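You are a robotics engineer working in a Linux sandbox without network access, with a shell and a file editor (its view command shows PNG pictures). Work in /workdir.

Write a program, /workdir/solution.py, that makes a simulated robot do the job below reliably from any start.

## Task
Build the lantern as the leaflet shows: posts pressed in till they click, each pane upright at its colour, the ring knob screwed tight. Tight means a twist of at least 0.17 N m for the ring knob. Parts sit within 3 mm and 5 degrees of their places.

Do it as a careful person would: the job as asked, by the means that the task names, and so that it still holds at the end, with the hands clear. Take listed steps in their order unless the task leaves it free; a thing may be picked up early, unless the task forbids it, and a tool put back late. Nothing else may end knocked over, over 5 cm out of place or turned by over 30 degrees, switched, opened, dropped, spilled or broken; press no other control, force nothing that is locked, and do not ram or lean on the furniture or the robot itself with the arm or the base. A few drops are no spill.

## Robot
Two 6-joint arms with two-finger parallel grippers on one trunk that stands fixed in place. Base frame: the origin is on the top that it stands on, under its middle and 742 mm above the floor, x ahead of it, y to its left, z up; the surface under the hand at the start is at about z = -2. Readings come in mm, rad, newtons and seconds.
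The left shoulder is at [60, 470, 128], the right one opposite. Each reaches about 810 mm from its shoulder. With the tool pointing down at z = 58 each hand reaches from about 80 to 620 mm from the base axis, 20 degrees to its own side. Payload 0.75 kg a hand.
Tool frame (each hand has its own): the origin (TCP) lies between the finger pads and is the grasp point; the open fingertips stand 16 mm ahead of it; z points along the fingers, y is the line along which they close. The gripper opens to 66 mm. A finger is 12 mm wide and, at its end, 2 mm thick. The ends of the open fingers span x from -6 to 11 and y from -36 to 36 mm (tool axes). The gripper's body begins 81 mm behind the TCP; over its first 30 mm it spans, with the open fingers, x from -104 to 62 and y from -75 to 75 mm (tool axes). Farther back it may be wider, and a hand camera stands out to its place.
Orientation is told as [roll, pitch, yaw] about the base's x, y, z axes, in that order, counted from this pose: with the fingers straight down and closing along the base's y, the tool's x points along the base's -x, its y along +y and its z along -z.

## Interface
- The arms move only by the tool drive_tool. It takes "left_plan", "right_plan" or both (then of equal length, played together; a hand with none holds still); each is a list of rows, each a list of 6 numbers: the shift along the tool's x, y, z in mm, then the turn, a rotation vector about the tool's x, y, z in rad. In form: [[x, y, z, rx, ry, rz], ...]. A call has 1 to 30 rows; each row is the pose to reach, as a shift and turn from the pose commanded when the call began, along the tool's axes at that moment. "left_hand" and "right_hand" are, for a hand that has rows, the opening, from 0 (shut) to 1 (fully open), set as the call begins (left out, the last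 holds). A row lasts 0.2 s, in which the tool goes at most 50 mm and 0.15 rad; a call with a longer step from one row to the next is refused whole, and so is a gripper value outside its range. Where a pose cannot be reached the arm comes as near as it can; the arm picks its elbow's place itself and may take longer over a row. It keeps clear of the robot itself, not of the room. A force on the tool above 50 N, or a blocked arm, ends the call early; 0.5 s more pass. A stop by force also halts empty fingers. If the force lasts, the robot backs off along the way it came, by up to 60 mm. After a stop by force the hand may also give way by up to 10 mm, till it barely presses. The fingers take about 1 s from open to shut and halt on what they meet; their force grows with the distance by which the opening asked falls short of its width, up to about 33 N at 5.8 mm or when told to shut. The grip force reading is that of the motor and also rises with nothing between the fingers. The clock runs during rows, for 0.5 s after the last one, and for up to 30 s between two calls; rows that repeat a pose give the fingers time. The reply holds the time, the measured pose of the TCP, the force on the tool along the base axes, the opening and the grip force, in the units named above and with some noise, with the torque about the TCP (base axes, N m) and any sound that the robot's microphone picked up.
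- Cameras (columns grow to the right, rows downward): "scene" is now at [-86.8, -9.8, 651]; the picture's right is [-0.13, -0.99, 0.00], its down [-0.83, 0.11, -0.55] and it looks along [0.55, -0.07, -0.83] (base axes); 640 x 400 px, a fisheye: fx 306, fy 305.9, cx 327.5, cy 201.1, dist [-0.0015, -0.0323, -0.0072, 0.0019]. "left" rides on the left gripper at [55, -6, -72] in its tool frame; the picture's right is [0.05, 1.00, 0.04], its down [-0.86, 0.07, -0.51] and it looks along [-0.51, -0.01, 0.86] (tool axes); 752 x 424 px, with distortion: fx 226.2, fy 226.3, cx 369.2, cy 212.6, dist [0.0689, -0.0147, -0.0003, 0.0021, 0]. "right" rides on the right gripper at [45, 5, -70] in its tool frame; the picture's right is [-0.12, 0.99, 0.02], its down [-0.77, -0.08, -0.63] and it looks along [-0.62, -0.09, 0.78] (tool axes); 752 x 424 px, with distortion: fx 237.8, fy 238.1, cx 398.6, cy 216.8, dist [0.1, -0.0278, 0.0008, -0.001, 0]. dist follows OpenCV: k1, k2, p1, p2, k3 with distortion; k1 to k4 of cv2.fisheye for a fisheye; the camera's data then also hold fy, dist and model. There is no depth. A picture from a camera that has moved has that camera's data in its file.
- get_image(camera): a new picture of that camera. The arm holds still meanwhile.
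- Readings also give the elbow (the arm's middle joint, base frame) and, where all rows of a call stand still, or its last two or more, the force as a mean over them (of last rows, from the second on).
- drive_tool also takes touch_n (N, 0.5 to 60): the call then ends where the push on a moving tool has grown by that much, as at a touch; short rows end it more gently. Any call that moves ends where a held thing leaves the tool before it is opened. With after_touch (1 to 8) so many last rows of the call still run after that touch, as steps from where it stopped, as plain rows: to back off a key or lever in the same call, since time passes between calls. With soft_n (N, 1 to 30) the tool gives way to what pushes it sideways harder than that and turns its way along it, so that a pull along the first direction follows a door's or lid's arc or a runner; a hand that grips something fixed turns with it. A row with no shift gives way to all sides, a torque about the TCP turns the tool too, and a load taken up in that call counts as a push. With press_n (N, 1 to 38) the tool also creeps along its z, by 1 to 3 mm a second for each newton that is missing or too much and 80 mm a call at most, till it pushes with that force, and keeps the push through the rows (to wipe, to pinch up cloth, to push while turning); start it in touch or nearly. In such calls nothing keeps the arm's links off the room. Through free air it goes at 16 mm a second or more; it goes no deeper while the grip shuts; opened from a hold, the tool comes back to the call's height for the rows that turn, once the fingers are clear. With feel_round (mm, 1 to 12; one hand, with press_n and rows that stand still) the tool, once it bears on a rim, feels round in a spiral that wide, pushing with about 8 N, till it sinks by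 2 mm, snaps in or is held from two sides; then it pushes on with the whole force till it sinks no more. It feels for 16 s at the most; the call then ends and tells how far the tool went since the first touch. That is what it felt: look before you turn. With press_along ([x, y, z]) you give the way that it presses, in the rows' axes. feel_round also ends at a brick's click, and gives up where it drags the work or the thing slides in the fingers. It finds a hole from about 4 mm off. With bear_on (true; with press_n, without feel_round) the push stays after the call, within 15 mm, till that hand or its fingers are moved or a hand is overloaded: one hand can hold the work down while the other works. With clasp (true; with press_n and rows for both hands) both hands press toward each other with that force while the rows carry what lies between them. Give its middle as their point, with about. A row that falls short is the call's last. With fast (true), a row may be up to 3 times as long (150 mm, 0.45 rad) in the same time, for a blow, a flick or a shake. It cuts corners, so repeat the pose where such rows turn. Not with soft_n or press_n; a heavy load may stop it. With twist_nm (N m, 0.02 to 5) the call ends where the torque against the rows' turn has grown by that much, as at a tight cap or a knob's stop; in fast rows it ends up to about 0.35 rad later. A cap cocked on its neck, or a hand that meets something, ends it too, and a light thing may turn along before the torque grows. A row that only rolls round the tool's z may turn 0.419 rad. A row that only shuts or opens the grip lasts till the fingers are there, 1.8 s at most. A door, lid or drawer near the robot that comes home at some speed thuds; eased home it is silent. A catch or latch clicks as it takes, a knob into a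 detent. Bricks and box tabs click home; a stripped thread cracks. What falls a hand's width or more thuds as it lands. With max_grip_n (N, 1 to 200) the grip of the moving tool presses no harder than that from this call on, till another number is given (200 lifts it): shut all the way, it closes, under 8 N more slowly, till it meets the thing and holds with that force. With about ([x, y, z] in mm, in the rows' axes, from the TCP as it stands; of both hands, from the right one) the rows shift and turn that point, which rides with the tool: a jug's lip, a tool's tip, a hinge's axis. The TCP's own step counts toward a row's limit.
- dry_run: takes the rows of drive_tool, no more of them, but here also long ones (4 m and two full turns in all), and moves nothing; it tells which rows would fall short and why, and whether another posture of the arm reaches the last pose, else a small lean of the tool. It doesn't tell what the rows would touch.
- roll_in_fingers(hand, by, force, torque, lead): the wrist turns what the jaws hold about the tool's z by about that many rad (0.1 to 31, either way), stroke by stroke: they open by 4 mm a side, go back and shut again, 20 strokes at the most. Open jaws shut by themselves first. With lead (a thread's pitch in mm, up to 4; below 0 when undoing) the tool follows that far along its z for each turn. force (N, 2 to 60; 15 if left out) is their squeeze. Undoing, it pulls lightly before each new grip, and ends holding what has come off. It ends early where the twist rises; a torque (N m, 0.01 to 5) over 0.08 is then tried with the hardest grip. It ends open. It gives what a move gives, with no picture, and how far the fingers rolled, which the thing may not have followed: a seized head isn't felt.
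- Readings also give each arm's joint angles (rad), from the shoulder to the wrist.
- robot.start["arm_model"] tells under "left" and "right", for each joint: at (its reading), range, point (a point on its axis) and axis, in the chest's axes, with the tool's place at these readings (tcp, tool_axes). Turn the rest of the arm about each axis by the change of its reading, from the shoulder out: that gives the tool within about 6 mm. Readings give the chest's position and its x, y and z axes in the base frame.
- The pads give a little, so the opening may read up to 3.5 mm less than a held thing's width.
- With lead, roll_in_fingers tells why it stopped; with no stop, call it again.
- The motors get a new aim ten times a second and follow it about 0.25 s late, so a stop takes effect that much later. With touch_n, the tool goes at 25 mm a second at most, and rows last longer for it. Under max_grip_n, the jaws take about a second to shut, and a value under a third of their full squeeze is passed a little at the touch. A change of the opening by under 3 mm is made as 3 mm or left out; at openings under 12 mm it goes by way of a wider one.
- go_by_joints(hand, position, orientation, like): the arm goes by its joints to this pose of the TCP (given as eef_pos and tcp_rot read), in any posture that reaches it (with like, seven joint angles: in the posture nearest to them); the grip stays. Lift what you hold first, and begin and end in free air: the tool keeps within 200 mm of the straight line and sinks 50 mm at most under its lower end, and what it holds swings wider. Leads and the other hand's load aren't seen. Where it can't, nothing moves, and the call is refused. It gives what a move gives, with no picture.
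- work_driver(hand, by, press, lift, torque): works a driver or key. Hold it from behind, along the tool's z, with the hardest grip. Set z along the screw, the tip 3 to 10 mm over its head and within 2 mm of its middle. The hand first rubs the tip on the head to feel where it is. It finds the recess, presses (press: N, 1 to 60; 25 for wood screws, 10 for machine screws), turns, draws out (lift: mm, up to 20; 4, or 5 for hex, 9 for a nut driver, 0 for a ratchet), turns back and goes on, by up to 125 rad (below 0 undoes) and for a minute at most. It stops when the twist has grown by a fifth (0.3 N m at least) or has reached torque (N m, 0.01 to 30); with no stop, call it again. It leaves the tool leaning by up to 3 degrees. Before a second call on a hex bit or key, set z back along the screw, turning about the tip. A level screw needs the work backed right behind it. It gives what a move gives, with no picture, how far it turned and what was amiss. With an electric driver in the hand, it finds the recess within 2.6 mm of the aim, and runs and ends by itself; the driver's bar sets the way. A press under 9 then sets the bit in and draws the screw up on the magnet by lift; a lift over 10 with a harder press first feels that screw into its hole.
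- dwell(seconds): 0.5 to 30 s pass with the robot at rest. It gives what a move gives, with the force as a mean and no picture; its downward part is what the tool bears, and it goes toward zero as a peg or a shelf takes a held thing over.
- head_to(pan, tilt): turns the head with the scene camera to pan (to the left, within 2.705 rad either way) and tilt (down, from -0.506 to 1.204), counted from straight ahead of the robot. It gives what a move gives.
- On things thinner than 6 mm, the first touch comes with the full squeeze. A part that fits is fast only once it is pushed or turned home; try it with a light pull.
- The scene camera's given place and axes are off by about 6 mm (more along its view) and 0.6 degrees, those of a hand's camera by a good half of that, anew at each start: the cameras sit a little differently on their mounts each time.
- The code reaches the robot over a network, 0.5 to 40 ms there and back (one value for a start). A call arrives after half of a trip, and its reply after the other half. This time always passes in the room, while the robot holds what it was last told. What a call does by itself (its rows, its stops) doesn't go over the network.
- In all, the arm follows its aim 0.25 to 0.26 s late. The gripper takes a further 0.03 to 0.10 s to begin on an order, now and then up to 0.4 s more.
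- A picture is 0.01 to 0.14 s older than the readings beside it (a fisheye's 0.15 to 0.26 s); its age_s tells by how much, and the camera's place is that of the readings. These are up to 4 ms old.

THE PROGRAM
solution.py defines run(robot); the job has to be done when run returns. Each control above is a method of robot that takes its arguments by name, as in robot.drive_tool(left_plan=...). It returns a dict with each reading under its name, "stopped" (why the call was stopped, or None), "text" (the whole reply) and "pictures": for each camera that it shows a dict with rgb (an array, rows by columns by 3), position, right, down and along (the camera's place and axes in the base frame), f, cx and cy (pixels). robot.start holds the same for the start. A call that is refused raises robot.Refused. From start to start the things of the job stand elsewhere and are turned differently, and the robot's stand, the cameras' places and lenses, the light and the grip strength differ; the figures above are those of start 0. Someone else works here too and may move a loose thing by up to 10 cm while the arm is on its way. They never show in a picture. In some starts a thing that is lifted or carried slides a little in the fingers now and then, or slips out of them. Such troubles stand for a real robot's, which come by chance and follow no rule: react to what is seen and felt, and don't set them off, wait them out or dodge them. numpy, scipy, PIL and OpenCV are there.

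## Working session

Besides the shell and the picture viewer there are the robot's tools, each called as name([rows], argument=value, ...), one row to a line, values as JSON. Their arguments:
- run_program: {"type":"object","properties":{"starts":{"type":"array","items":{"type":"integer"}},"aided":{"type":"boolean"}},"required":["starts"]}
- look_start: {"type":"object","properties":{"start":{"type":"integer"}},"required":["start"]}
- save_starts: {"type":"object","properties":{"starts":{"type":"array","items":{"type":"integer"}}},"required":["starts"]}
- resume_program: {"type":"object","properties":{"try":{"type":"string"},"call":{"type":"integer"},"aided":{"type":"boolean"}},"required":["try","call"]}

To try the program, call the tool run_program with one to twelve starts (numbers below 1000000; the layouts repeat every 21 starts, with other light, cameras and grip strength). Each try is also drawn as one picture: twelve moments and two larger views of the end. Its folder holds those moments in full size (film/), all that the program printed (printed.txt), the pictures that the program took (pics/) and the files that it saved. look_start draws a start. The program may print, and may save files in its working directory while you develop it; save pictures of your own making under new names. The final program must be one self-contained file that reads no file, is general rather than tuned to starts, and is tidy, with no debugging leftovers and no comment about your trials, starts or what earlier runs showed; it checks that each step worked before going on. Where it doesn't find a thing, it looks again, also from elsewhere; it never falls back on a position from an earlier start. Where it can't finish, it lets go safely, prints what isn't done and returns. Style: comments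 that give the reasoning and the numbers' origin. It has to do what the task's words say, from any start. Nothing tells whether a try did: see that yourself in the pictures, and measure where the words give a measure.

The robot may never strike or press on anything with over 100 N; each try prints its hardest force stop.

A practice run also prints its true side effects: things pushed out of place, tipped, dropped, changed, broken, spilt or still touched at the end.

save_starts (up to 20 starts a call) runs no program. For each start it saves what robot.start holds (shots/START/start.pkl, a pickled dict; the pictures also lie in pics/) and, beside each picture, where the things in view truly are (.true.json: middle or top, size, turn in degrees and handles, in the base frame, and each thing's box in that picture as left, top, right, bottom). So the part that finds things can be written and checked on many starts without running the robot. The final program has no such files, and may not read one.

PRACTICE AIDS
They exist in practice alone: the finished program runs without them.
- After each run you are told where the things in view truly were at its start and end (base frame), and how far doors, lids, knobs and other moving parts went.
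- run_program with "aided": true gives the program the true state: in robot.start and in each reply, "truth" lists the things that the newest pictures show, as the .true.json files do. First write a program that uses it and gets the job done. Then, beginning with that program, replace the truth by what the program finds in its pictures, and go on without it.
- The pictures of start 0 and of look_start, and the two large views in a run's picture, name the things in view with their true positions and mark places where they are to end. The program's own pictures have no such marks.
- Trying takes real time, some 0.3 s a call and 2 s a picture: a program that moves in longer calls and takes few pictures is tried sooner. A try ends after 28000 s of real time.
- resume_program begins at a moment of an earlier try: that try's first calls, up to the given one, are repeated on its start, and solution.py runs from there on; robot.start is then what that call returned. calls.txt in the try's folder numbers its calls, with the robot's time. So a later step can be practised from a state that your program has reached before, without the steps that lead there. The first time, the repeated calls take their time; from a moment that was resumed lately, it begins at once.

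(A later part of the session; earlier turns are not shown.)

```bash
cd /workdir; cut -c1-700 runs/009_start5/printed.txt
```

```text
pic 0 gripper right
pic 2 gripper right
fine 2 [-0.3  -0.65 -1.97] [ 0.12  0.06 -0.22]
post [396.79 124.35 126.33] [-2.2, 3.1, 0.3] [-0.2, -0.03, -0.02] 18.1 33.0 {'left_mean force': [-1.63, 2.18, 1.07], 'right_mean force': [1.21, 0.15, -3.96]}
post [396.48 124.66 126.41] [-3.8, 5.9, -2.1] [-0.42, -0.18, -0.14] 18.1 33.7 {}
post [395.55 125.55 127.51] [-3.2, 4.6, -3.2] [-0.29, -0.19, -0.14] 18.1 32.6 {}
post [395.49 125.84 129.37] [-2.2, 4.3, -4.1] [-0.28, -0.2, -0.15] 18.0 33.4 {}
post [395.34 126.03 130.97] [-1.9, 3.2, -4.7] [-0.25, -0.24, -0.17] 18.0 33.1 {}
post [395.48 126.12 132.93] [-0.9, 2.0, -6.7] [-0.26, -0.17, -0.15] 18.0 33.0 {}
post [396.25 125.39 137.78] [-1.5, 1.7, -5.4] [-0.15, -0.18, -0.12] 18.0 33.0 {}
post [396.5  125.58 139.84] [-0.4, 1.4, -5.0] [-0.14, -0.15, -0.14] 18.0 32.7 {}
post [396.75 125.06 142.26] [0.1, -0.3, -6.0] [-0.13, -0.2, -0.12] 18.0 33.6 {}
post [397.01 124.54 146.3 ] [0.5, -1.3, -5.9] [-0.12, -0.18, -0.12] 18.0 33.1 {}
post [396.77 125.02 150.51] [0.9, -1.0, -5.5] [-0.13, -0.18, -0.14] 18.0 33.0 {}
{'name': 'corner post', 'centre': [404.0, -3.0, 84.0], 'size': [19.0, 19.0, 164.0], 'yaw': 94.0, 'tilt': 0, 'foot_top_z': [3.0, 166.0]}
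pic 7 post right
pic 8 post right
!! post [234.68 -91.68 126.67] time: 71.7
left_eef_pos: [262.0, -37.7, 204.3]
left_tcp_rot: [-0.025, -0.447, -1.466]
left_contact_force: [-0.9, 1.8, -2.1]
left_wrist_torque: [-0.2, -0.19, 0.06]
left_opening: 18.0
left_grip_force: 33.1
left_joint angles: [1.131, 0.375, 0.0, 1.197, 0.182, 1.157, -0.379]
left_elbow: [129.9, 320.2, 384.9]
right_eef_pos: [58.1, -139.4, 80.7]
right_tcp_rot: [0.817, -0.229, 1.03]
right_contact_force: [1.6, 5.9, -3.1]
right_wrist_torque: [-0.03, -0.21, -0.06]
right_opening: 61.3
right_grip_force: 0.0
right_joint angles: [1.133, -0.047, 0.0, 2.424, 1.176, 0.878, -0.852]
right_elbow: [78.9, -429.1, 430.0]
right joints allow a turn about the tool's z of: [3.84, -2.094]
chest position: [-0.0, -0.1, 128.1]
chest axes: [[1.0, 0.0, 0.0], [0.0, 1.0, 0.0], [0.0, 0.0, 1.0]]
head pan, tilt: [-0.154, 0.909]
stops so far: 1, the hardest at 59 N
!! post [234.68 -91.68 126.67] time: 72.6
left_eef_pos: [262.0, -37.7, 204.3]
left_tcp_rot: [-0.025, -0.447, -1.466]
left_contact_force: [-0.8, 2.2, -2.0]
left_mean force: [-1.24, 2.31, -1.78]
left_wrist_torque: [-0.21, -0.13, 0.07]
left_opening: 18.0
left_grip_force: 32.9
left_joint angles: [1.131, 0.375, 0.0, 1.197, 0.182, 1.157, -0.379]
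left_elbow: [129.9, 320.2, 384.9]
right_eef_pos: [57.9, -138.9, 81.2]
right_tcp_rot: [0.822, -0.229, 1.026]
right_contact_force: [1.8, 6.2, -3.9]
right_mean force: [2.46, 6.39, -2.86]
right_wrist_torque: [-0.02, -0.25, -0.13]
right_opening: 61.3
right_grip_force: 0.0
right_joint angles: [1.133, -0.047, 0.0, 2.424, 1.182, 0.878, -0.853]
right_elbow: [78.9, -429.1, 430.0]
right joints allow a turn about the tool's z of: [3.84, -2.094]
chest position: [-0.0, -0.1, 128.1]
chest axes: [[1.0, 0.0, 0.0], [0.0, 1.0, 0.0], [0.0, 0.0, 1.0]]
head pan, tilt: [-0.154, 0.909]
stops so far: 1, the hardest at 59 N
pic 9 post right
!! post [ 241.62 -173.55  168.59] time: 75.4
left_eef_pos: [262.0, -37.7, 204.2]
left_tcp_rot: [-0.025, -0.447, -1.466]
left_contact_force: [-1.1, 2.1, -2.0]
left_wrist_torque: [-0.21, -0.17, 0.06]
left_opening: 18.0
left_grip_force: 33.1
left_joint angles: [1.131, 0.375, 0.0, 1.197, 0.182, 1.159, -0.379]
left_elbow: [129.9, 320.2, 384.9]
right_eef_pos: [127.9, -247.7, 24.5]
right_tcp_rot: [0.464, 0.112, 1.899]
right_contact_force: [0.4, -3.0, 4.5]
right_wrist_torque: [0.18, -0.37, -0.1]
right_opening: 60.8
right_grip_force: 0.0
right_joint angles: [1.075, 0.133, 0.0, 2.241, 0.251, 1.201, -0.941]
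right_elbow: [107.1, -383.0, 418.0]
right joints allow a turn about the tool's z of: [4.014, -2.094]
chest position: [-0.0, -0.1, 128.1]
chest axes: [[1.0, 0.0, 0.0], [0.0, 1.0, -0.0001], [0.0, 0.0001, 1.0]]
head pan, tilt: [-0.154, 0.909]
stops so far: 2, the hardest at 59 N
stopped in row 11 (right hand): the force on the tool passed its limit at 53 N (the readings are from after the stop); the commanded pose is now the measured one
!! post [ 241.62 -173.55  168.59] time: 76.3
left_eef_pos: [262.0, -37.7, 204.2]
left_tcp_rot: [-0.025, -0.447, -1.466]
left_contact_force: [-1.5, 2.8, -1.8]
left_mean force: [-1.52, 2.2, -1.74]
left_wrist_torque: [-0.22, -0.12, 0.02]
left_opening: 18.0
left_grip_force: 33.0
left_joint angles: [1.131, 0.375, 0.0, 1.197, 0.182, 1.159, -0.379]
left_elbow: [129.9, 320.2, 384.9]
right_eef_pos: [127.9, -247.7, 24.5]
right_tcp_rot: [0.464, 0.112, 1.899]
right_contact_force: [0.0, -2.7, 5.1]
right_mean force: [-0.43, -2.51, 4.5]
right_wrist_torque: [0.16, -0.33, -0.08]
right_opening: 60.8
right_grip_force: 0.1
right_joint angles: [1.075, 0.133, 0.0, 2.241, 0.251, 1.201, -0.941]
right_elbow: [107.1, -383.0, 418.0]
right joints allow a turn about the tool's z of: [4.014, -2.094]
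chest position: [-0.0, -0.1, 128.1]
chest axes: [[1.0, 0.0, 0.0], [0.0, 1.0, -0.0001], [0.0, 0.0001, 1.0]]
head pan, tilt: [-0.154, 0.909]
stops so far: 2, the hardest at 59 N
pic 10 post right
[{'name': 'corner post', 'centre': [255.0, -48.0, 168.0], 'size': [19.0, 19.0, 164.0], 'yaw': 93.0, 'tilt': 2, 'foot_top_z': [86.0, 250.0]}, {'name': 'corner post', 'centre': [398.0, 85.0, 84.0], 'size': [19.0, 19.0, 164.0], 'yaw': 94.0, 'tilt': 0, 'foot_top_z': [3.0, 166.0]}, {'name': 'corner post', 'centre': [401.0, 41.0, 84.0], 'size': [19.0, 19.0, 164.0], 'yaw': 94.0, 'tilt': 0, 'foot_top_z': [3.0, 166.0]}, {'name': 'corner post', 'centre': [404.0, -3.0, 84.0], 'size': [19.0, 19.0, 164.0], 'yaw': 94.0, 'tilt': 0, 'foot_top_z': [3.0, 166.0]}] [[  0.    -0.01   1.  ]
 [256.03 -45.95 165.36]]
!! post [241.36 -94.48  77.77] time: 79.4
left_eef_pos: [262.0, -37.7, 204.2]
left_tcp_rot: [-0.025, -0.447, -1.466]
left_contact_force: [-0.9, 2.2, -2.1]
left_wrist_torque: [-0.2, -0.12, 0.05]
left_opening: 17.8
left_grip_force: 32.6
left_joint angles: [1.131, 0.375, 0.0, 1.197, 0.182, 1.159, -0.379]
left_elbow: [129.9, 320.2, 384.9]
right_eef_pos: [198.9, -339.8, 7.5]
right_tcp_rot: [0.005, 0.711, 1.9]
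right_contact_force: [-0.5, -2.6, -1.1]
right_wrist_torque: [0.22, -0.06, 0.13]
right_opening: 63.8
right_grip_force: 0.0
right_joint angles: [1.204, 0.176, 0.0, 2.4, -0.464, 1.19, -0.38]
right_elbow: [100.1, -366.0, 413.0]
right joints allow a turn about the tool's z of: [3.316, -2.618]
chest position: [-0.0, -0.1, 128.1]
chest axes: [[1.0, 0.0, 0.0], [0.0, 1.0, 0.0], [0.0, 0.0, 1.0]]
head pan, tilt: [-0.154, 0.909]
stops so far: 3, the hardest at 59 N
stopped in row 13 (right hand): the force on the tool passed its limit at 59 N (the readings are from after the stop); the commanded pose is now the measured one
!! post [241.36 -94.48  77.77] time: 80.3
left_eef_pos: [262.0, -37.7, 204.2]
left_tcp_rot: [-0.025, -0.447, -1.466]
left_contact_force: [-1.7, 1.9, -1.5]
left_mean force: [-1.2, 2.34, -1.46]
left_wrist_torque: [-0.2, -0.16, 0.1]
left_opening: 17.8
left_grip_force: 32.7
left_joint angles: [1.131, 0.375, 0.0, 1.197, 0.182, 1.159, -0.379]
left_elbow: [129.9, 320.2, 384.9]
right_eef_pos: [198.6, -339.9, 7.5]
right_tcp_rot: [0.005, 0.709, 1.899]
right_contact_force: [0.7, -0.9, 3.4]
right_mean force: [0.66, -0.39, 2.16]
right_wrist_torque: [0.08, 0.06, 0.05]
right_opening: 62.5
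right_grip_force: 0.1
right_joint angles: [1.204, 0.176, 0.0, 2.4, -0.463, 1.19, -0.38]
right_elbow: [100.1, -366.0, 413.0]
right joints allow a turn about the tool's z of: [3.316, -2.618]
chest position: [-0.0, -0.1, 128.1]
chest axes: [[1.0, 0.0, 0.0], [0.0, 1.0, 0.0], [0.0, 0.0, 1.0]]
head pan, tilt: [-0.154, 0.909]
stops so far: 3, the hardest at 59 N
pic 12 post right
fine 12 [-0.72 -0.14 -0.93] [-0.18  0.12 -0.14]
post [253.87 -47.82 146.69] [0.0, -2.2, 2.9] [0.24, 0.04, -0.09] 17.8 33.0 {'stops so far': '3, the hardest at 59 N'}
post [253.99 -48.22 145.38] [1.1, -1.6, 3.1] [0.25, 0.04, -0.05] 17.8 33.3 {'stops so far': '3, the hardest at 59 N'}
post [254.14 -48.5  142.87] [1.2, -0.7, 4.2] [0.28, 0.04, -0.06] 17.8 32.8 {'stops so far': '3, the hardest at 59 N'}
post [254.15 -48.06 139.87] [1.2, -1.7, 6.2] [0.38, 0.05, -0.06] 17.8 32.4 {'stops so far': '3, the hardest at 59 N'}
post [254.41 -49.01 139.82] [1.5, -2.0, 7.7] [0.39, 0.1, -0.04] 17.8 32.7 {'stops so far': '3, the hardest at 59 N'}
post [254.21 -49.58 139.95] [0.8, -1.3, 9.7] [0.46, 0.16, -0.05] 17.8 33.4 {'stops so far': '3, the hardest at 59 N'}
post [254.02 -50.75 139.98] [1.9, -6.5, 13.0] [0.37, 0.13, -0.06] 17.8 33.4 {'stops so far': '3, the hardest at 59 N'}
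post [253.84 -50.82 139.9 ] [1.9, -5.2, 13.6] [0.35, 0.2, -0.04] 17.8 33.2 {'stops so far': '3, the hardest at 59 N'}
post [253.46 -51.58 139.95] [1.1, -2.7, 13.9] [0.3, 0.15, -0.02] 17.8 33.6 {'stops so far': '3, the hardest at 59 N'}
post [253.38 -52.82 139.91] [2.7, -5.3, 16.3] [0.3, 0.18, -0.06] 17.8 32.8 {'stops so far': '3, the hardest at 59 N'}
post [253.08 -51.93 137.54] [-0.6, -2.4, 10.7] [-0.42, 0.11, 0.08] 17.8 32.8 {'left_mean force': [-0.42, -0.87, 11.16], 'right_mean force': [0.57, -0.31, 3.21], 'the left tool went since the first touch': [-0.3, 0.7, -2.2], 'stops so far': '3, the hardest at 59 N'}
post [255.52 -47.21 128.35] [0.5, -0.6, 2.2] [-0.2, -0.01, 0.09] 39.9 0.0 {'left_mean force': [-0.43, -0.33, 3.09], 'right_mean force': [0.53, 0.29, 3.91], 'stops so far': '3, the hardest at 59 N'}
fine 1 [ 0.92 -0.21 -0.95] [-0.08 -0.21  0.03]
frame [261.19 324.87   9.51] [-1.0, -0.1, 3.2] [-0.11, -0.07, 0.04] 22.6 33.4 {'left_mean force': [-0.54, 0.05, 3.35], 'right_mean force': [0.4, -0.17, 3.58], 'stops so far': '3, the hardest at 59 N'}
frame [260.68 326.06 202.57] [0.6, 0.1, -6.4] [0.01, -0.18, -0.03] 22.6 32.9 {'stops so far': '3, the hardest at 59 N'}
frame [199.64 153.91 276.13] [-3.3, 7.4, -6.9] [-0.17, -0.09, -0.01] 22.6 32.7 {'left_mean force': [-3.3, 7.85, -6.93], 'right_mean force': [0.82, -0.49, 3.49], 'stops so far': '3, the hardest at 59 N'}
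!! frame [ 145.41 -249.33  154.49] time: 151.0
left_eef_pos: [205.9, 164.5, 276.4]
left_tcp_rot: [0.065, -0.005, 0.065]
left_contact_force: [-0.1, -0.4, 0.3]
left_wrist_torque: [0.1, 0.05, 0.0]
left_opening: 22.6
left_grip_force: 33.3
left_joint angles: [1.141, -0.019, 0.0, 1.435, -0.028, 1.785, 1.199]
left_elbow: [82.0, 421.2, 429.0]
right_eef_pos: [200.6, -336.4, 6.7]
right_tcp_rot: [0.042, 0.7, 1.982]
right_contact_force: [-0.6, -0.5, -0.1]
right_wrist_torque: [-0.06, 0.0, -0.02]
right_opening: 63.1
right_grip_force: 0.5
right_joint angles: [1.208, 0.178, 0.0, 2.398, -0.473, 1.178, -0.438]
right_elbow: [99.9, -365.0, 413.1]
right joints allow a turn about the tool's z of: [3.491, -2.618]
chest position: [-0.0, -0.1, 128.1]
chest axes: [[1.0, 0.0, 0.0], [0.0, 1.0, 0.0], [0.0, 0.0, 1.0]]
head pan, tilt: [-0.154, 0.909]
stops so far: 4, the hardest at 65 N
stopped in row 4 (right hand): the force on the tool passed its limit at 65 N (the readings are from after the stop); the commanded pose is now the measured one
!! frame [217.   -65.52 250.15] time: 152.2
left_eef_pos: [205.9, 164.5, 276.4]
left_tcp_rot: [0.065, -0.005, 0.065]
left_contact_force: [1.3, -0.6, 0.5]
left_wrist_torque: [0.16, 0.07, -0.02]
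left_opening: 22.6
left_grip_force: 33.3
left_joint angles: [1.141, -0.019, 0.0, 1.435, -0.028, 1.785, 1.199]
left_elbow: [82.0, 421.2, 429.0]
right_eef_pos: [198.1, -334.1, 8.2]
right_tcp_rot: [0.141, 0.653, 2.0]
right_contact_force: [1.1, 2.0, 1.1]
right_wrist_torque: [-0.04, 0.06, -0.05]
right_opening: 65.5
right_grip_force: 0.1
right_joint angles: [1.154, 0.178, 0.0, 2.365, -0.394, 1.199, -0.539]
right_elbow: [105.0, -368.2, 413.0]
right joints allow a turn about the tool's z of: [3.491, -2.443]
chest position: [-0.0, -0.1, 128.1]
chest axes: [[1.0, -0.0001, 0.0], [0.0001, 1.0, 0.0], [0.0, 0.0, 1.0]]
head pan, tilt: [-0.154, 0.909]
stops so far: 5, the hardest at 68 N
stopped in row 4 (right hand): the force on the tool passed its limit at 68 N (the readings are from after the stop); the commanded pose is now the measured one
!! frame [217.   -65.52 250.15] time: 153.2
left_eef_pos: [205.9, 164.5, 276.4]
left_tcp_rot: [0.065, -0.005, 0.065]
left_contact_force: [0.5, -0.9, 0.8]
left_mean force: [0.5, -0.38, 0.26]
left_wrist_torque: [0.15, 0.08, 0.02]
left_opening: 22.6
left_grip_force: 33.3
left_joint angles: [1.141, -0.019, 0.0, 1.435, -0.028, 1.785, 1.199]
left_elbow: [82.0, 421.2, 429.0]
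right_eef_pos: [198.3, -334.1, 8.3]
right_tcp_rot: [0.14, 0.653, 2.0]
right_contact_force: [1.6, 1.3, 0.3]
right_mean force: [0.81, 1.49, 0.64]
right_wrist_torque: [-0.06, 0.08, -0.05]
right_opening: 65.5
right_grip_force: 0.1
right_joint angles: [1.155, 0.178, 0.0, 2.365, -0.394, 1.199, -0.539]
right_elbow: [105.0, -368.2, 413.0]
right joints allow a turn about the tool's z of: [3.491, -2.443]
chest position: [-0.0, -0.1, 128.1]
chest axes: [[1.0, 0.0, 0.0], [0.0, 1.0, 0.0], [0.0, 0.0, 1.0]]
head pan, tilt: [-0.154, 0.909]
stops so far: 5, the hardest at 68 N
pic 23 frame right
!! frame [195.42 -63.03 301.36] time: 154.3
left_eef_pos: [205.9, 164.5, 276.4]
left_tcp_rot: [0.065, -0.005, 0.065]
left_contact_force: [0.5, -1.2, 0.4]
left_wrist_torque: [0.17, 0.05, -0.01]
left_opening: 22.6
left_grip_force: 33.2
left_joint angles: [1.141, -0.019, 0.0, 1.435, -0.028, 1.785, 1.199]
left_elbow: [82.0, 421.2, 429.0]
right_eef_pos: [188.0, -336.8, 14.4]
right_tcp_rot: [0.165, 0.728, 1.953]
right_contact_force: [2.3, 1.7, 2.6]
right_wrist_torque: [0.54, 0.23, -0.06]
right_opening: 65.5
right_grip_force: 0.1
right_joint angles: [1.182, 0.208, 0.0, 2.337, -0.361, 1.288, -0.482]
right_elbow: [106.1, -359.1, 408.8]
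right joints allow a turn about the tool's z of: [3.491, -2.443]
chest position: [-0.0, -0.1, 128.1]
chest axes: [[1.0, 0.0, 0.0], [0.0, 1.0, 0.0], [0.0, 0.0, 1.0]]
head pan, tilt: [-0.154, 0.909]
stops so far: 6, the hardest at 71 N
stopped in row 3 (right hand): the force on the tool passed its limit at 71 N (the readings are from after the stop); the commanded pose is now the measured one
!! frame [195.42 -63.03 301.36] time: 155.2
left_eef_pos: [205.9, 164.5, 276.4]
left_tcp_rot: [0.065, -0.005, 0.065]
left_contact_force: [-0.1, -0.8, 1.0]
left_mean force: [0.39, -0.69, 0.27]
left_wrist_torque: [0.17, 0.06, 0.03]
left_opening: 22.6
left_grip_force: 32.8
left_joint angles: [1.141, -0.019, 0.0, 1.435, -0.028, 1.785, 1.199]
left_elbow: [82.0, 421.2, 429.0]
right_eef_pos: [188.2, -336.8, 14.2]
right_tcp_rot: [0.166, 0.726, 1.953]
right_contact_force: [-1.1, -1.4, 3.9]
right_mean force: [0.31, 0.7, 3.76]
right_wrist_torque: [0.58, 0.18, 0.06]
right_opening: 65.5
right_grip_force: 0.1
right_joint angles: [1.182, 0.208, 0.0, 2.337, -0.361, 1.286, -0.482]
right_elbow: [106.1, -359.1, 408.8]
right joints allow a turn about the tool's z of: [3.491, -2.443]
chest position: [-0.0, -0.1, 128.1]
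chest axes: [[1.0, 0.0, 0.0], [0.0, 1.0, 0.0], [0.0, 0.0, 1.0]]
head pan, tilt: [-0.154, 0.909]
stops so far: 6, the hardest at 71 N
pic 24 frame right
!! frame [190.03 -37.26 359.59] time: 156.2
left_eef_pos: [205.9, 164.5, 276.4]
left_tcp_rot: [0.065, -0.005, 0.065]
left_contact_force: [0.3, -0.4, 0.0]
left_wrist_torque: [0.1, 0.04, -0.03]
left_opening: 22.6
left_grip_force: 33.2
left_joint angles: [1.141, -0.019, 0.0, 1.435, -0.028, 1.785, 1.199]
left_elbow: [82.0, 421.2, 429.0]
right_eef_pos: [180.4, -330.9, 12.0]
right_tcp_rot: [0.22, 0.704, 1.946]
right_contact_force: [0.9, 4.7, 0.4]
right_wrist_torque: [0.3, 0.12, -0.06]
right_opening: 65.5
right_grip_force: 0.1
right_joint angles: [1.173, 0.223, 0.0, 2.313, -0.302, 1.3, -0.508]
right_elbow: [108.2, -355.2, 406.9]
right joints allow a turn about the tool's z of: [3.491, -2.443]
chest position: [-0.0, -0.1, 128.1]
chest axes: [[1.0, 0.0, 0.0], [0.0, 1.0, 0.0], [0.0, 0.0, 1.0]]
head pan, tilt: [-0.154, 0.909]
stops so far: 7, the hardest at 71 N
stopped in row 3 (right hand): the force on the tool passed its limit at 68 N (the readings are from after the stop); the commanded pose is now the measured one
!! frame [190.03 -37.26 359.59] time: 157.2
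left_eef_pos: [205.9, 164.5, 276.4]
left_tcp_rot: [0.065, -0.005, 0.065]
left_contact_force: [-0.1, -0.4, 0.5]
left_mean force: [-0.02, -0.87, 0.35]
left_wrist_torque: [0.17, 0.05, 0.0]
left_opening: 22.6
left_grip_force: 33.2
left_joint angles: [1.141, -0.019, 0.0, 1.435, -0.028, 1.785, 1.199]
left_elbow: [82.0, 421.2, 429.0]
right_eef_pos: [180.5, -331.4, 12.0]
right_tcp_rot: [0.22, 0.705, 1.946]
right_contact_force: [1.5, 5.8, -0.9]
right_mean force: [1.86, 5.92, 0.02]
right_wrist_torque: [0.1, 0.18, -0.13]
right_opening: 65.5
right_grip_force: 0.0
right_joint angles: [1.173, 0.223, 0.0, 2.314, -0.302, 1.3, -0.506]
right_elbow: [108.2, -355.2, 406.9]
right joints allow a turn about the tool's z of: [3.491, -2.443]
chest position: [-0.0, -0.1, 128.1]
chest axes: [[1.0, 0.0, 0.0], [0.0, 1.0, 0.0], [0.0, 0.0, 1.0]]
head pan, tilt: [-0.154, 0.909]
stops so far: 7, the hardest at 71 N
pic 25 frame right
{'name': 'top frame', 'centre': [201.0, 96.0, 266.0], 'size': [141.0, 141.0, 13.0], 'yaw': 0.0, 'tilt': 0, 'foot_top_z': [259.0, 273.0]}
!! frame [190.03 -37.26 359.59] time: 165.4
left_eef_pos: [260.4, 335.5, 207.2]
left_tcp_rot: [0.07, 0.019, 0.216]
left_contact_force: [0.3, 1.2, -5.1]
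left_mean force: [0.31, 0.12, -5.24]
left_wrist_torque: [-0.21, -0.17, 0.01]
left_opening: 46.6
left_grip_force: 0.1
left_joint angles: [0.62, -0.344, 0.0, 1.995, -0.033, 1.555, 0.836]
left_elbow: [22.8, 496.0, 431.0]
right_eef_pos: [180.2, -332.1, 12.1]
right_tcp_rot: [0.22, 0.705, 1.946]
right_contact_force: [1.8, 4.3, -0.3]
right_mean force: [1.16, 4.23, 0.17]
right_wrist_torque: [0.11, 0.11, -0.05]
right_opening: 65.5
right_grip_force: 0.1
right_joint angles: [1.173, 0.223, 0.0, 2.314, -0.302, 1.3, -0.506]
right_elbow: [108.2, -355.2, 406.9]
right joints allow a turn about the tool's z of: [3.491, -2.443]
chest position: [-0.0, -0.1, 128.1]
chest axes: [[1.0, 0.0, 0.0], [0.0, 1.0, 0.0], [0.0, 0.0, 1.0]]
head pan, tilt: [-0.154, 0.909]
stops so far: 7, the hardest at 71 N
!! frame [ 300. -470.  300.] time: 169.2
left_eef_pos: [260.4, 335.4, 207.3]
left_tcp_rot: [0.07, 0.019, 0.216]
left_contact_force: [0.1, 1.1, -5.7]
left_wrist_torque: [-0.22, -0.16, 0.04]
left_opening: 46.6
left_grip_force: 0.1
left_joint angles: [0.62, -0.344, 0.0, 1.995, -0.033, 1.555, 0.836]
left_elbow: [22.8, 496.0, 431.0]
right_eef_pos: [389.5, -329.6, 410.9]
right_tcp_rot: [-1.605, 0.243, 0.25]
right_contact_force: [-4.4, -6.5, -2.6]
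right_wrist_torque: [0.05, 0.1, 0.24]
right_opening: 65.5
right_grip_force: 0.0
right_joint angles: [0.874, 0.26, 0.0, 1.306, -1.616, 2.187, -0.274]
right_elbow: [146.3, -367.0, 403.1]
right joints allow a turn about the tool's z of: [0.0, 0.0]
chest position: [-0.0, -0.1, 128.1]
chest axes: [[1.0, 0.0, 0.0], [0.0, 1.0, 0.0], [0.0, 0.0, 1.0]]
head pan, tilt: [-0.154, 0.909]
stops so far: 7, the hardest at 71 N
!! roof [ 283.22 -568.88   94.62] time: 171.3
left_eef_pos: [260.4, 335.4, 207.3]
left_tcp_rot: [0.07, 0.019, 0.216]
left_contact_force: [0.1, 0.0, -4.6]
left_wrist_torque: [-0.2, -0.16, 0.0]
left_opening: 46.6
left_grip_force: 0.1
left_joint angles: [0.62, -0.344, 0.0, 1.995, -0.033, 1.555, 0.836]
left_elbow: [22.8, 496.0, 431.0]
right_eef_pos: [443.6, -522.8, 515.4]
right_tcp_rot: [-1.677, -0.087, 1.028]
right_contact_force: [4.4, 1.1, 3.5]
right_wrist_torque: [0.12, 0.05, -0.08]
right_opening: 65.5
right_grip_force: 0.1
right_joint angles: [0.236, -0.431, 0.0, 1.772, -1.491, 0.785, -0.133]
right_elbow: [-9.9, -487.0, 425.2]
right joints allow a turn about the tool's z of: [3.142, -2.793]
chest position: [-0.0, -0.1, 128.1]
chest axes: [[1.0, 0.0, 0.0], [0.0, 1.0, 0.0], [0.0, 0.0, 1.0]]
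head pan, tilt: [-0.154, 0.909]
stops so far: 7, the hardest at 71 N
!! roof [ 283.22 -568.88   94.62] time: 172.2
left_eef_pos: [260.4, 335.4, 207.3]
left_tcp_rot: [0.07, 0.019, 0.216]
left_contact_force: [0.7, -0.1, -5.6]
left_mean force: [0.58, 0.3, -5.14]
left_wrist_torque: [-0.21, -0.17, -0.01]
left_opening: 46.6
left_grip_force: 0.1
left_joint angles: [0.62, -0.344, 0.0, 1.995, -0.033, 1.555, 0.836]
left_elbow: [22.8, 496.0, 431.0]
right_eef_pos: [443.8, -522.1, 515.0]
right_tcp_rot: [-1.679, -0.084, 1.033]
right_contact_force: [4.2, 2.2, 2.1]
right_mean force: [5.34, 2.44, 4.0]
right_wrist_torque: [0.13, 0.05, -0.27]
right_opening: 65.5
right_grip_force: 0.1
right_joint angles: [0.236, -0.435, 0.0, 1.777, -1.492, 0.778, -0.133]
right_elbow: [-9.9, -487.0, 425.2]
right joints allow a turn about the tool's z of: [3.142, -2.793]
chest position: [-0.0, -0.1, 128.1]
chest axes: [[1.0, 0.0, 0.0], [0.0, 1.0, 0.0], [0.0, 0.0, 1.0]]
head pan, tilt: [-0.154, 0.909]
stops so far: 7, the hardest at 71 N
pic 26 roof right
!! roof [ 342.48 -584.79  118.26] time: 174.0
left_eef_pos: [260.4, 335.4, 207.3]
left_tcp_rot: [0.07, 0.017, 0.217]
left_contact_force: [0.6, -0.7, -4.9]
left_wrist_torque: [-0.2, -0.16, -0.01]
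left_opening: 46.6
left_grip_force: 0.1
left_joint angles: [0.62, -0.344, 0.0, 1.995, -0.033, 1.555, 0.836]
left_elbow: [22.8, 496.0, 431.0]
right_eef_pos: [498.9, -484.7, 518.7]
right_tcp_rot: [-1.539, -0.114, 0.271]
right_contact_force: [-8.0, -5.8, -6.5]
right_wrist_torque: [0.03, -0.01, 0.27]
right_opening: 65.5
right_grip_force: 0.1
right_joint angles: [0.431, 0.333, 0.0, 0.778, -1.613, 1.726, -0.347]
right_elbow: [200.0, -405.1, 392.0]
right joints allow a turn about the tool's z of: [3.316, -2.618]
chest position: [-0.0, -0.1, 128.1]
chest axes: [[1.0, 0.0, 0.0], [0.0, 1.0, 0.0], [0.0, 0.0, 1.0]]
head pan, tilt: [-0.154, 0.909]
stops so far: 7, the hardest at 71 N
!! roof [ 342.86 -585.76   68.08] time: 174.9
left_eef_pos: [260.4, 335.4, 207.3]
left_tcp_rot: [0.07, 0.017, 0.217]
left_contact_force: [1.0, 0.4, -5.3]
left_wrist_torque: [-0.19, -0.14, -0.03]
left_opening: 46.6
left_grip_force: 0.0
left_joint angles: [0.62, -0.344, 0.0, 1.995, -0.033, 1.555, 0.836]
left_elbow: [22.8, 496.0, 431.0]
right_eef_pos: [514.2, -529.5, 513.8]
right_tcp_rot: [-1.546, -0.105, 0.253]
right_contact_force: [12.0, 3.6, 7.3]
right_wrist_torque: [0.0, 0.06, -0.24]
right_opening: 65.5
right_grip_force: 0.1
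right_joint angles: [0.319, 0.328, 0.0, 0.808, -1.576, 1.641, -0.328]
right_elbow: [204.9, -422.1, 393.0]
right joints allow a turn about the tool's z of: [3.316, -2.618]
chest position: [-0.0, -0.1, 128.1]
chest axes: [[1.0, 0.0, 0.0], [0.0, 1.0, 0.0], [0.0, 0.0, 1.0]]
head pan, tilt: [-0.154, 0.909]
stops so far: 7, the hardest at 71 N
!! roof [ 340.9  -583.14   52.76] time: 176.8
left_eef_pos: [260.4, 335.4, 207.3]
left_tcp_rot: [0.07, 0.017, 0.217]
left_contact_force: [0.0, 0.3, -5.6]
left_mean force: [0.52, 0.33, -5.33]
left_wrist_torque: [-0.18, -0.18, -0.03]
left_opening: 46.6
left_grip_force: 0.0
left_joint angles: [0.62, -0.344, 0.0, 1.995, -0.033, 1.555, 0.836]
left_elbow: [22.8, 496.0, 431.0]
right_eef_pos: [518.0, -546.1, 511.3]
right_tcp_rot: [-1.545, -0.103, 0.25]
right_contact_force: [13.4, 4.1, 6.5]
right_mean force: [12.96, 4.53, 7.26]
right_wrist_torque: [0.0, -0.02, -0.3]
right_opening: 65.5
right_grip_force: 0.0
right_joint angles: [0.279, 0.319, 0.0, 0.831, -1.559, 1.607, -0.318]
right_elbow: [205.2, -427.9, 394.2]
right joints allow a turn about the tool's z of: [3.316, -2.618]
chest position: [-0.0, -0.1, 128.1]
chest axes: [[1.0, 0.0, 0.0], [0.0, 1.0, 0.0], [0.0, 0.0, 1.0]]
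head pan, tilt: [-0.154, 0.909]
stops so far: 7, the hardest at 71 N
Traceback (most recent call last):
  File "solution.py", line 222, in run
    b.to(R,shift(z=60)@F@G);b.lin(R,shift(z=10)@F@G);b.fine(R,F@G,tol=1);b.pic(R);b.wait(R,6,hand=0);b.show(R)
                                                     ~~~~~~^^^^^^^^^^^^^
  File "solution.py", line 173, in fine
    s.path(h,[qc-sg*play,qc-sg*play,qc-sg*play*.4,qc-sg*play*.1,qc,qc,qc]);A=true(h,s.read(h));e=apply(A,pt)-apply(T,pt)
    ~~~~~~^^^^^^^^^^^^^^^^^^^^^^^^^^^^^^^^^^^^^^^^^^^^^^^^^^^^^^^^^^^^^^^^
  File "solution.py", line 118, in path
    o=s.call('drive_tool',**{h+'_plan':rows},**kk); s.cmd[h]=fk(h,C[-1]); s.qc[h]=C[-1]
  File "solution.py", line 109, in call
    o=getattr(s.r,name)(**k)
Refused: row 1 steps farther than a row can; nothing moved
```

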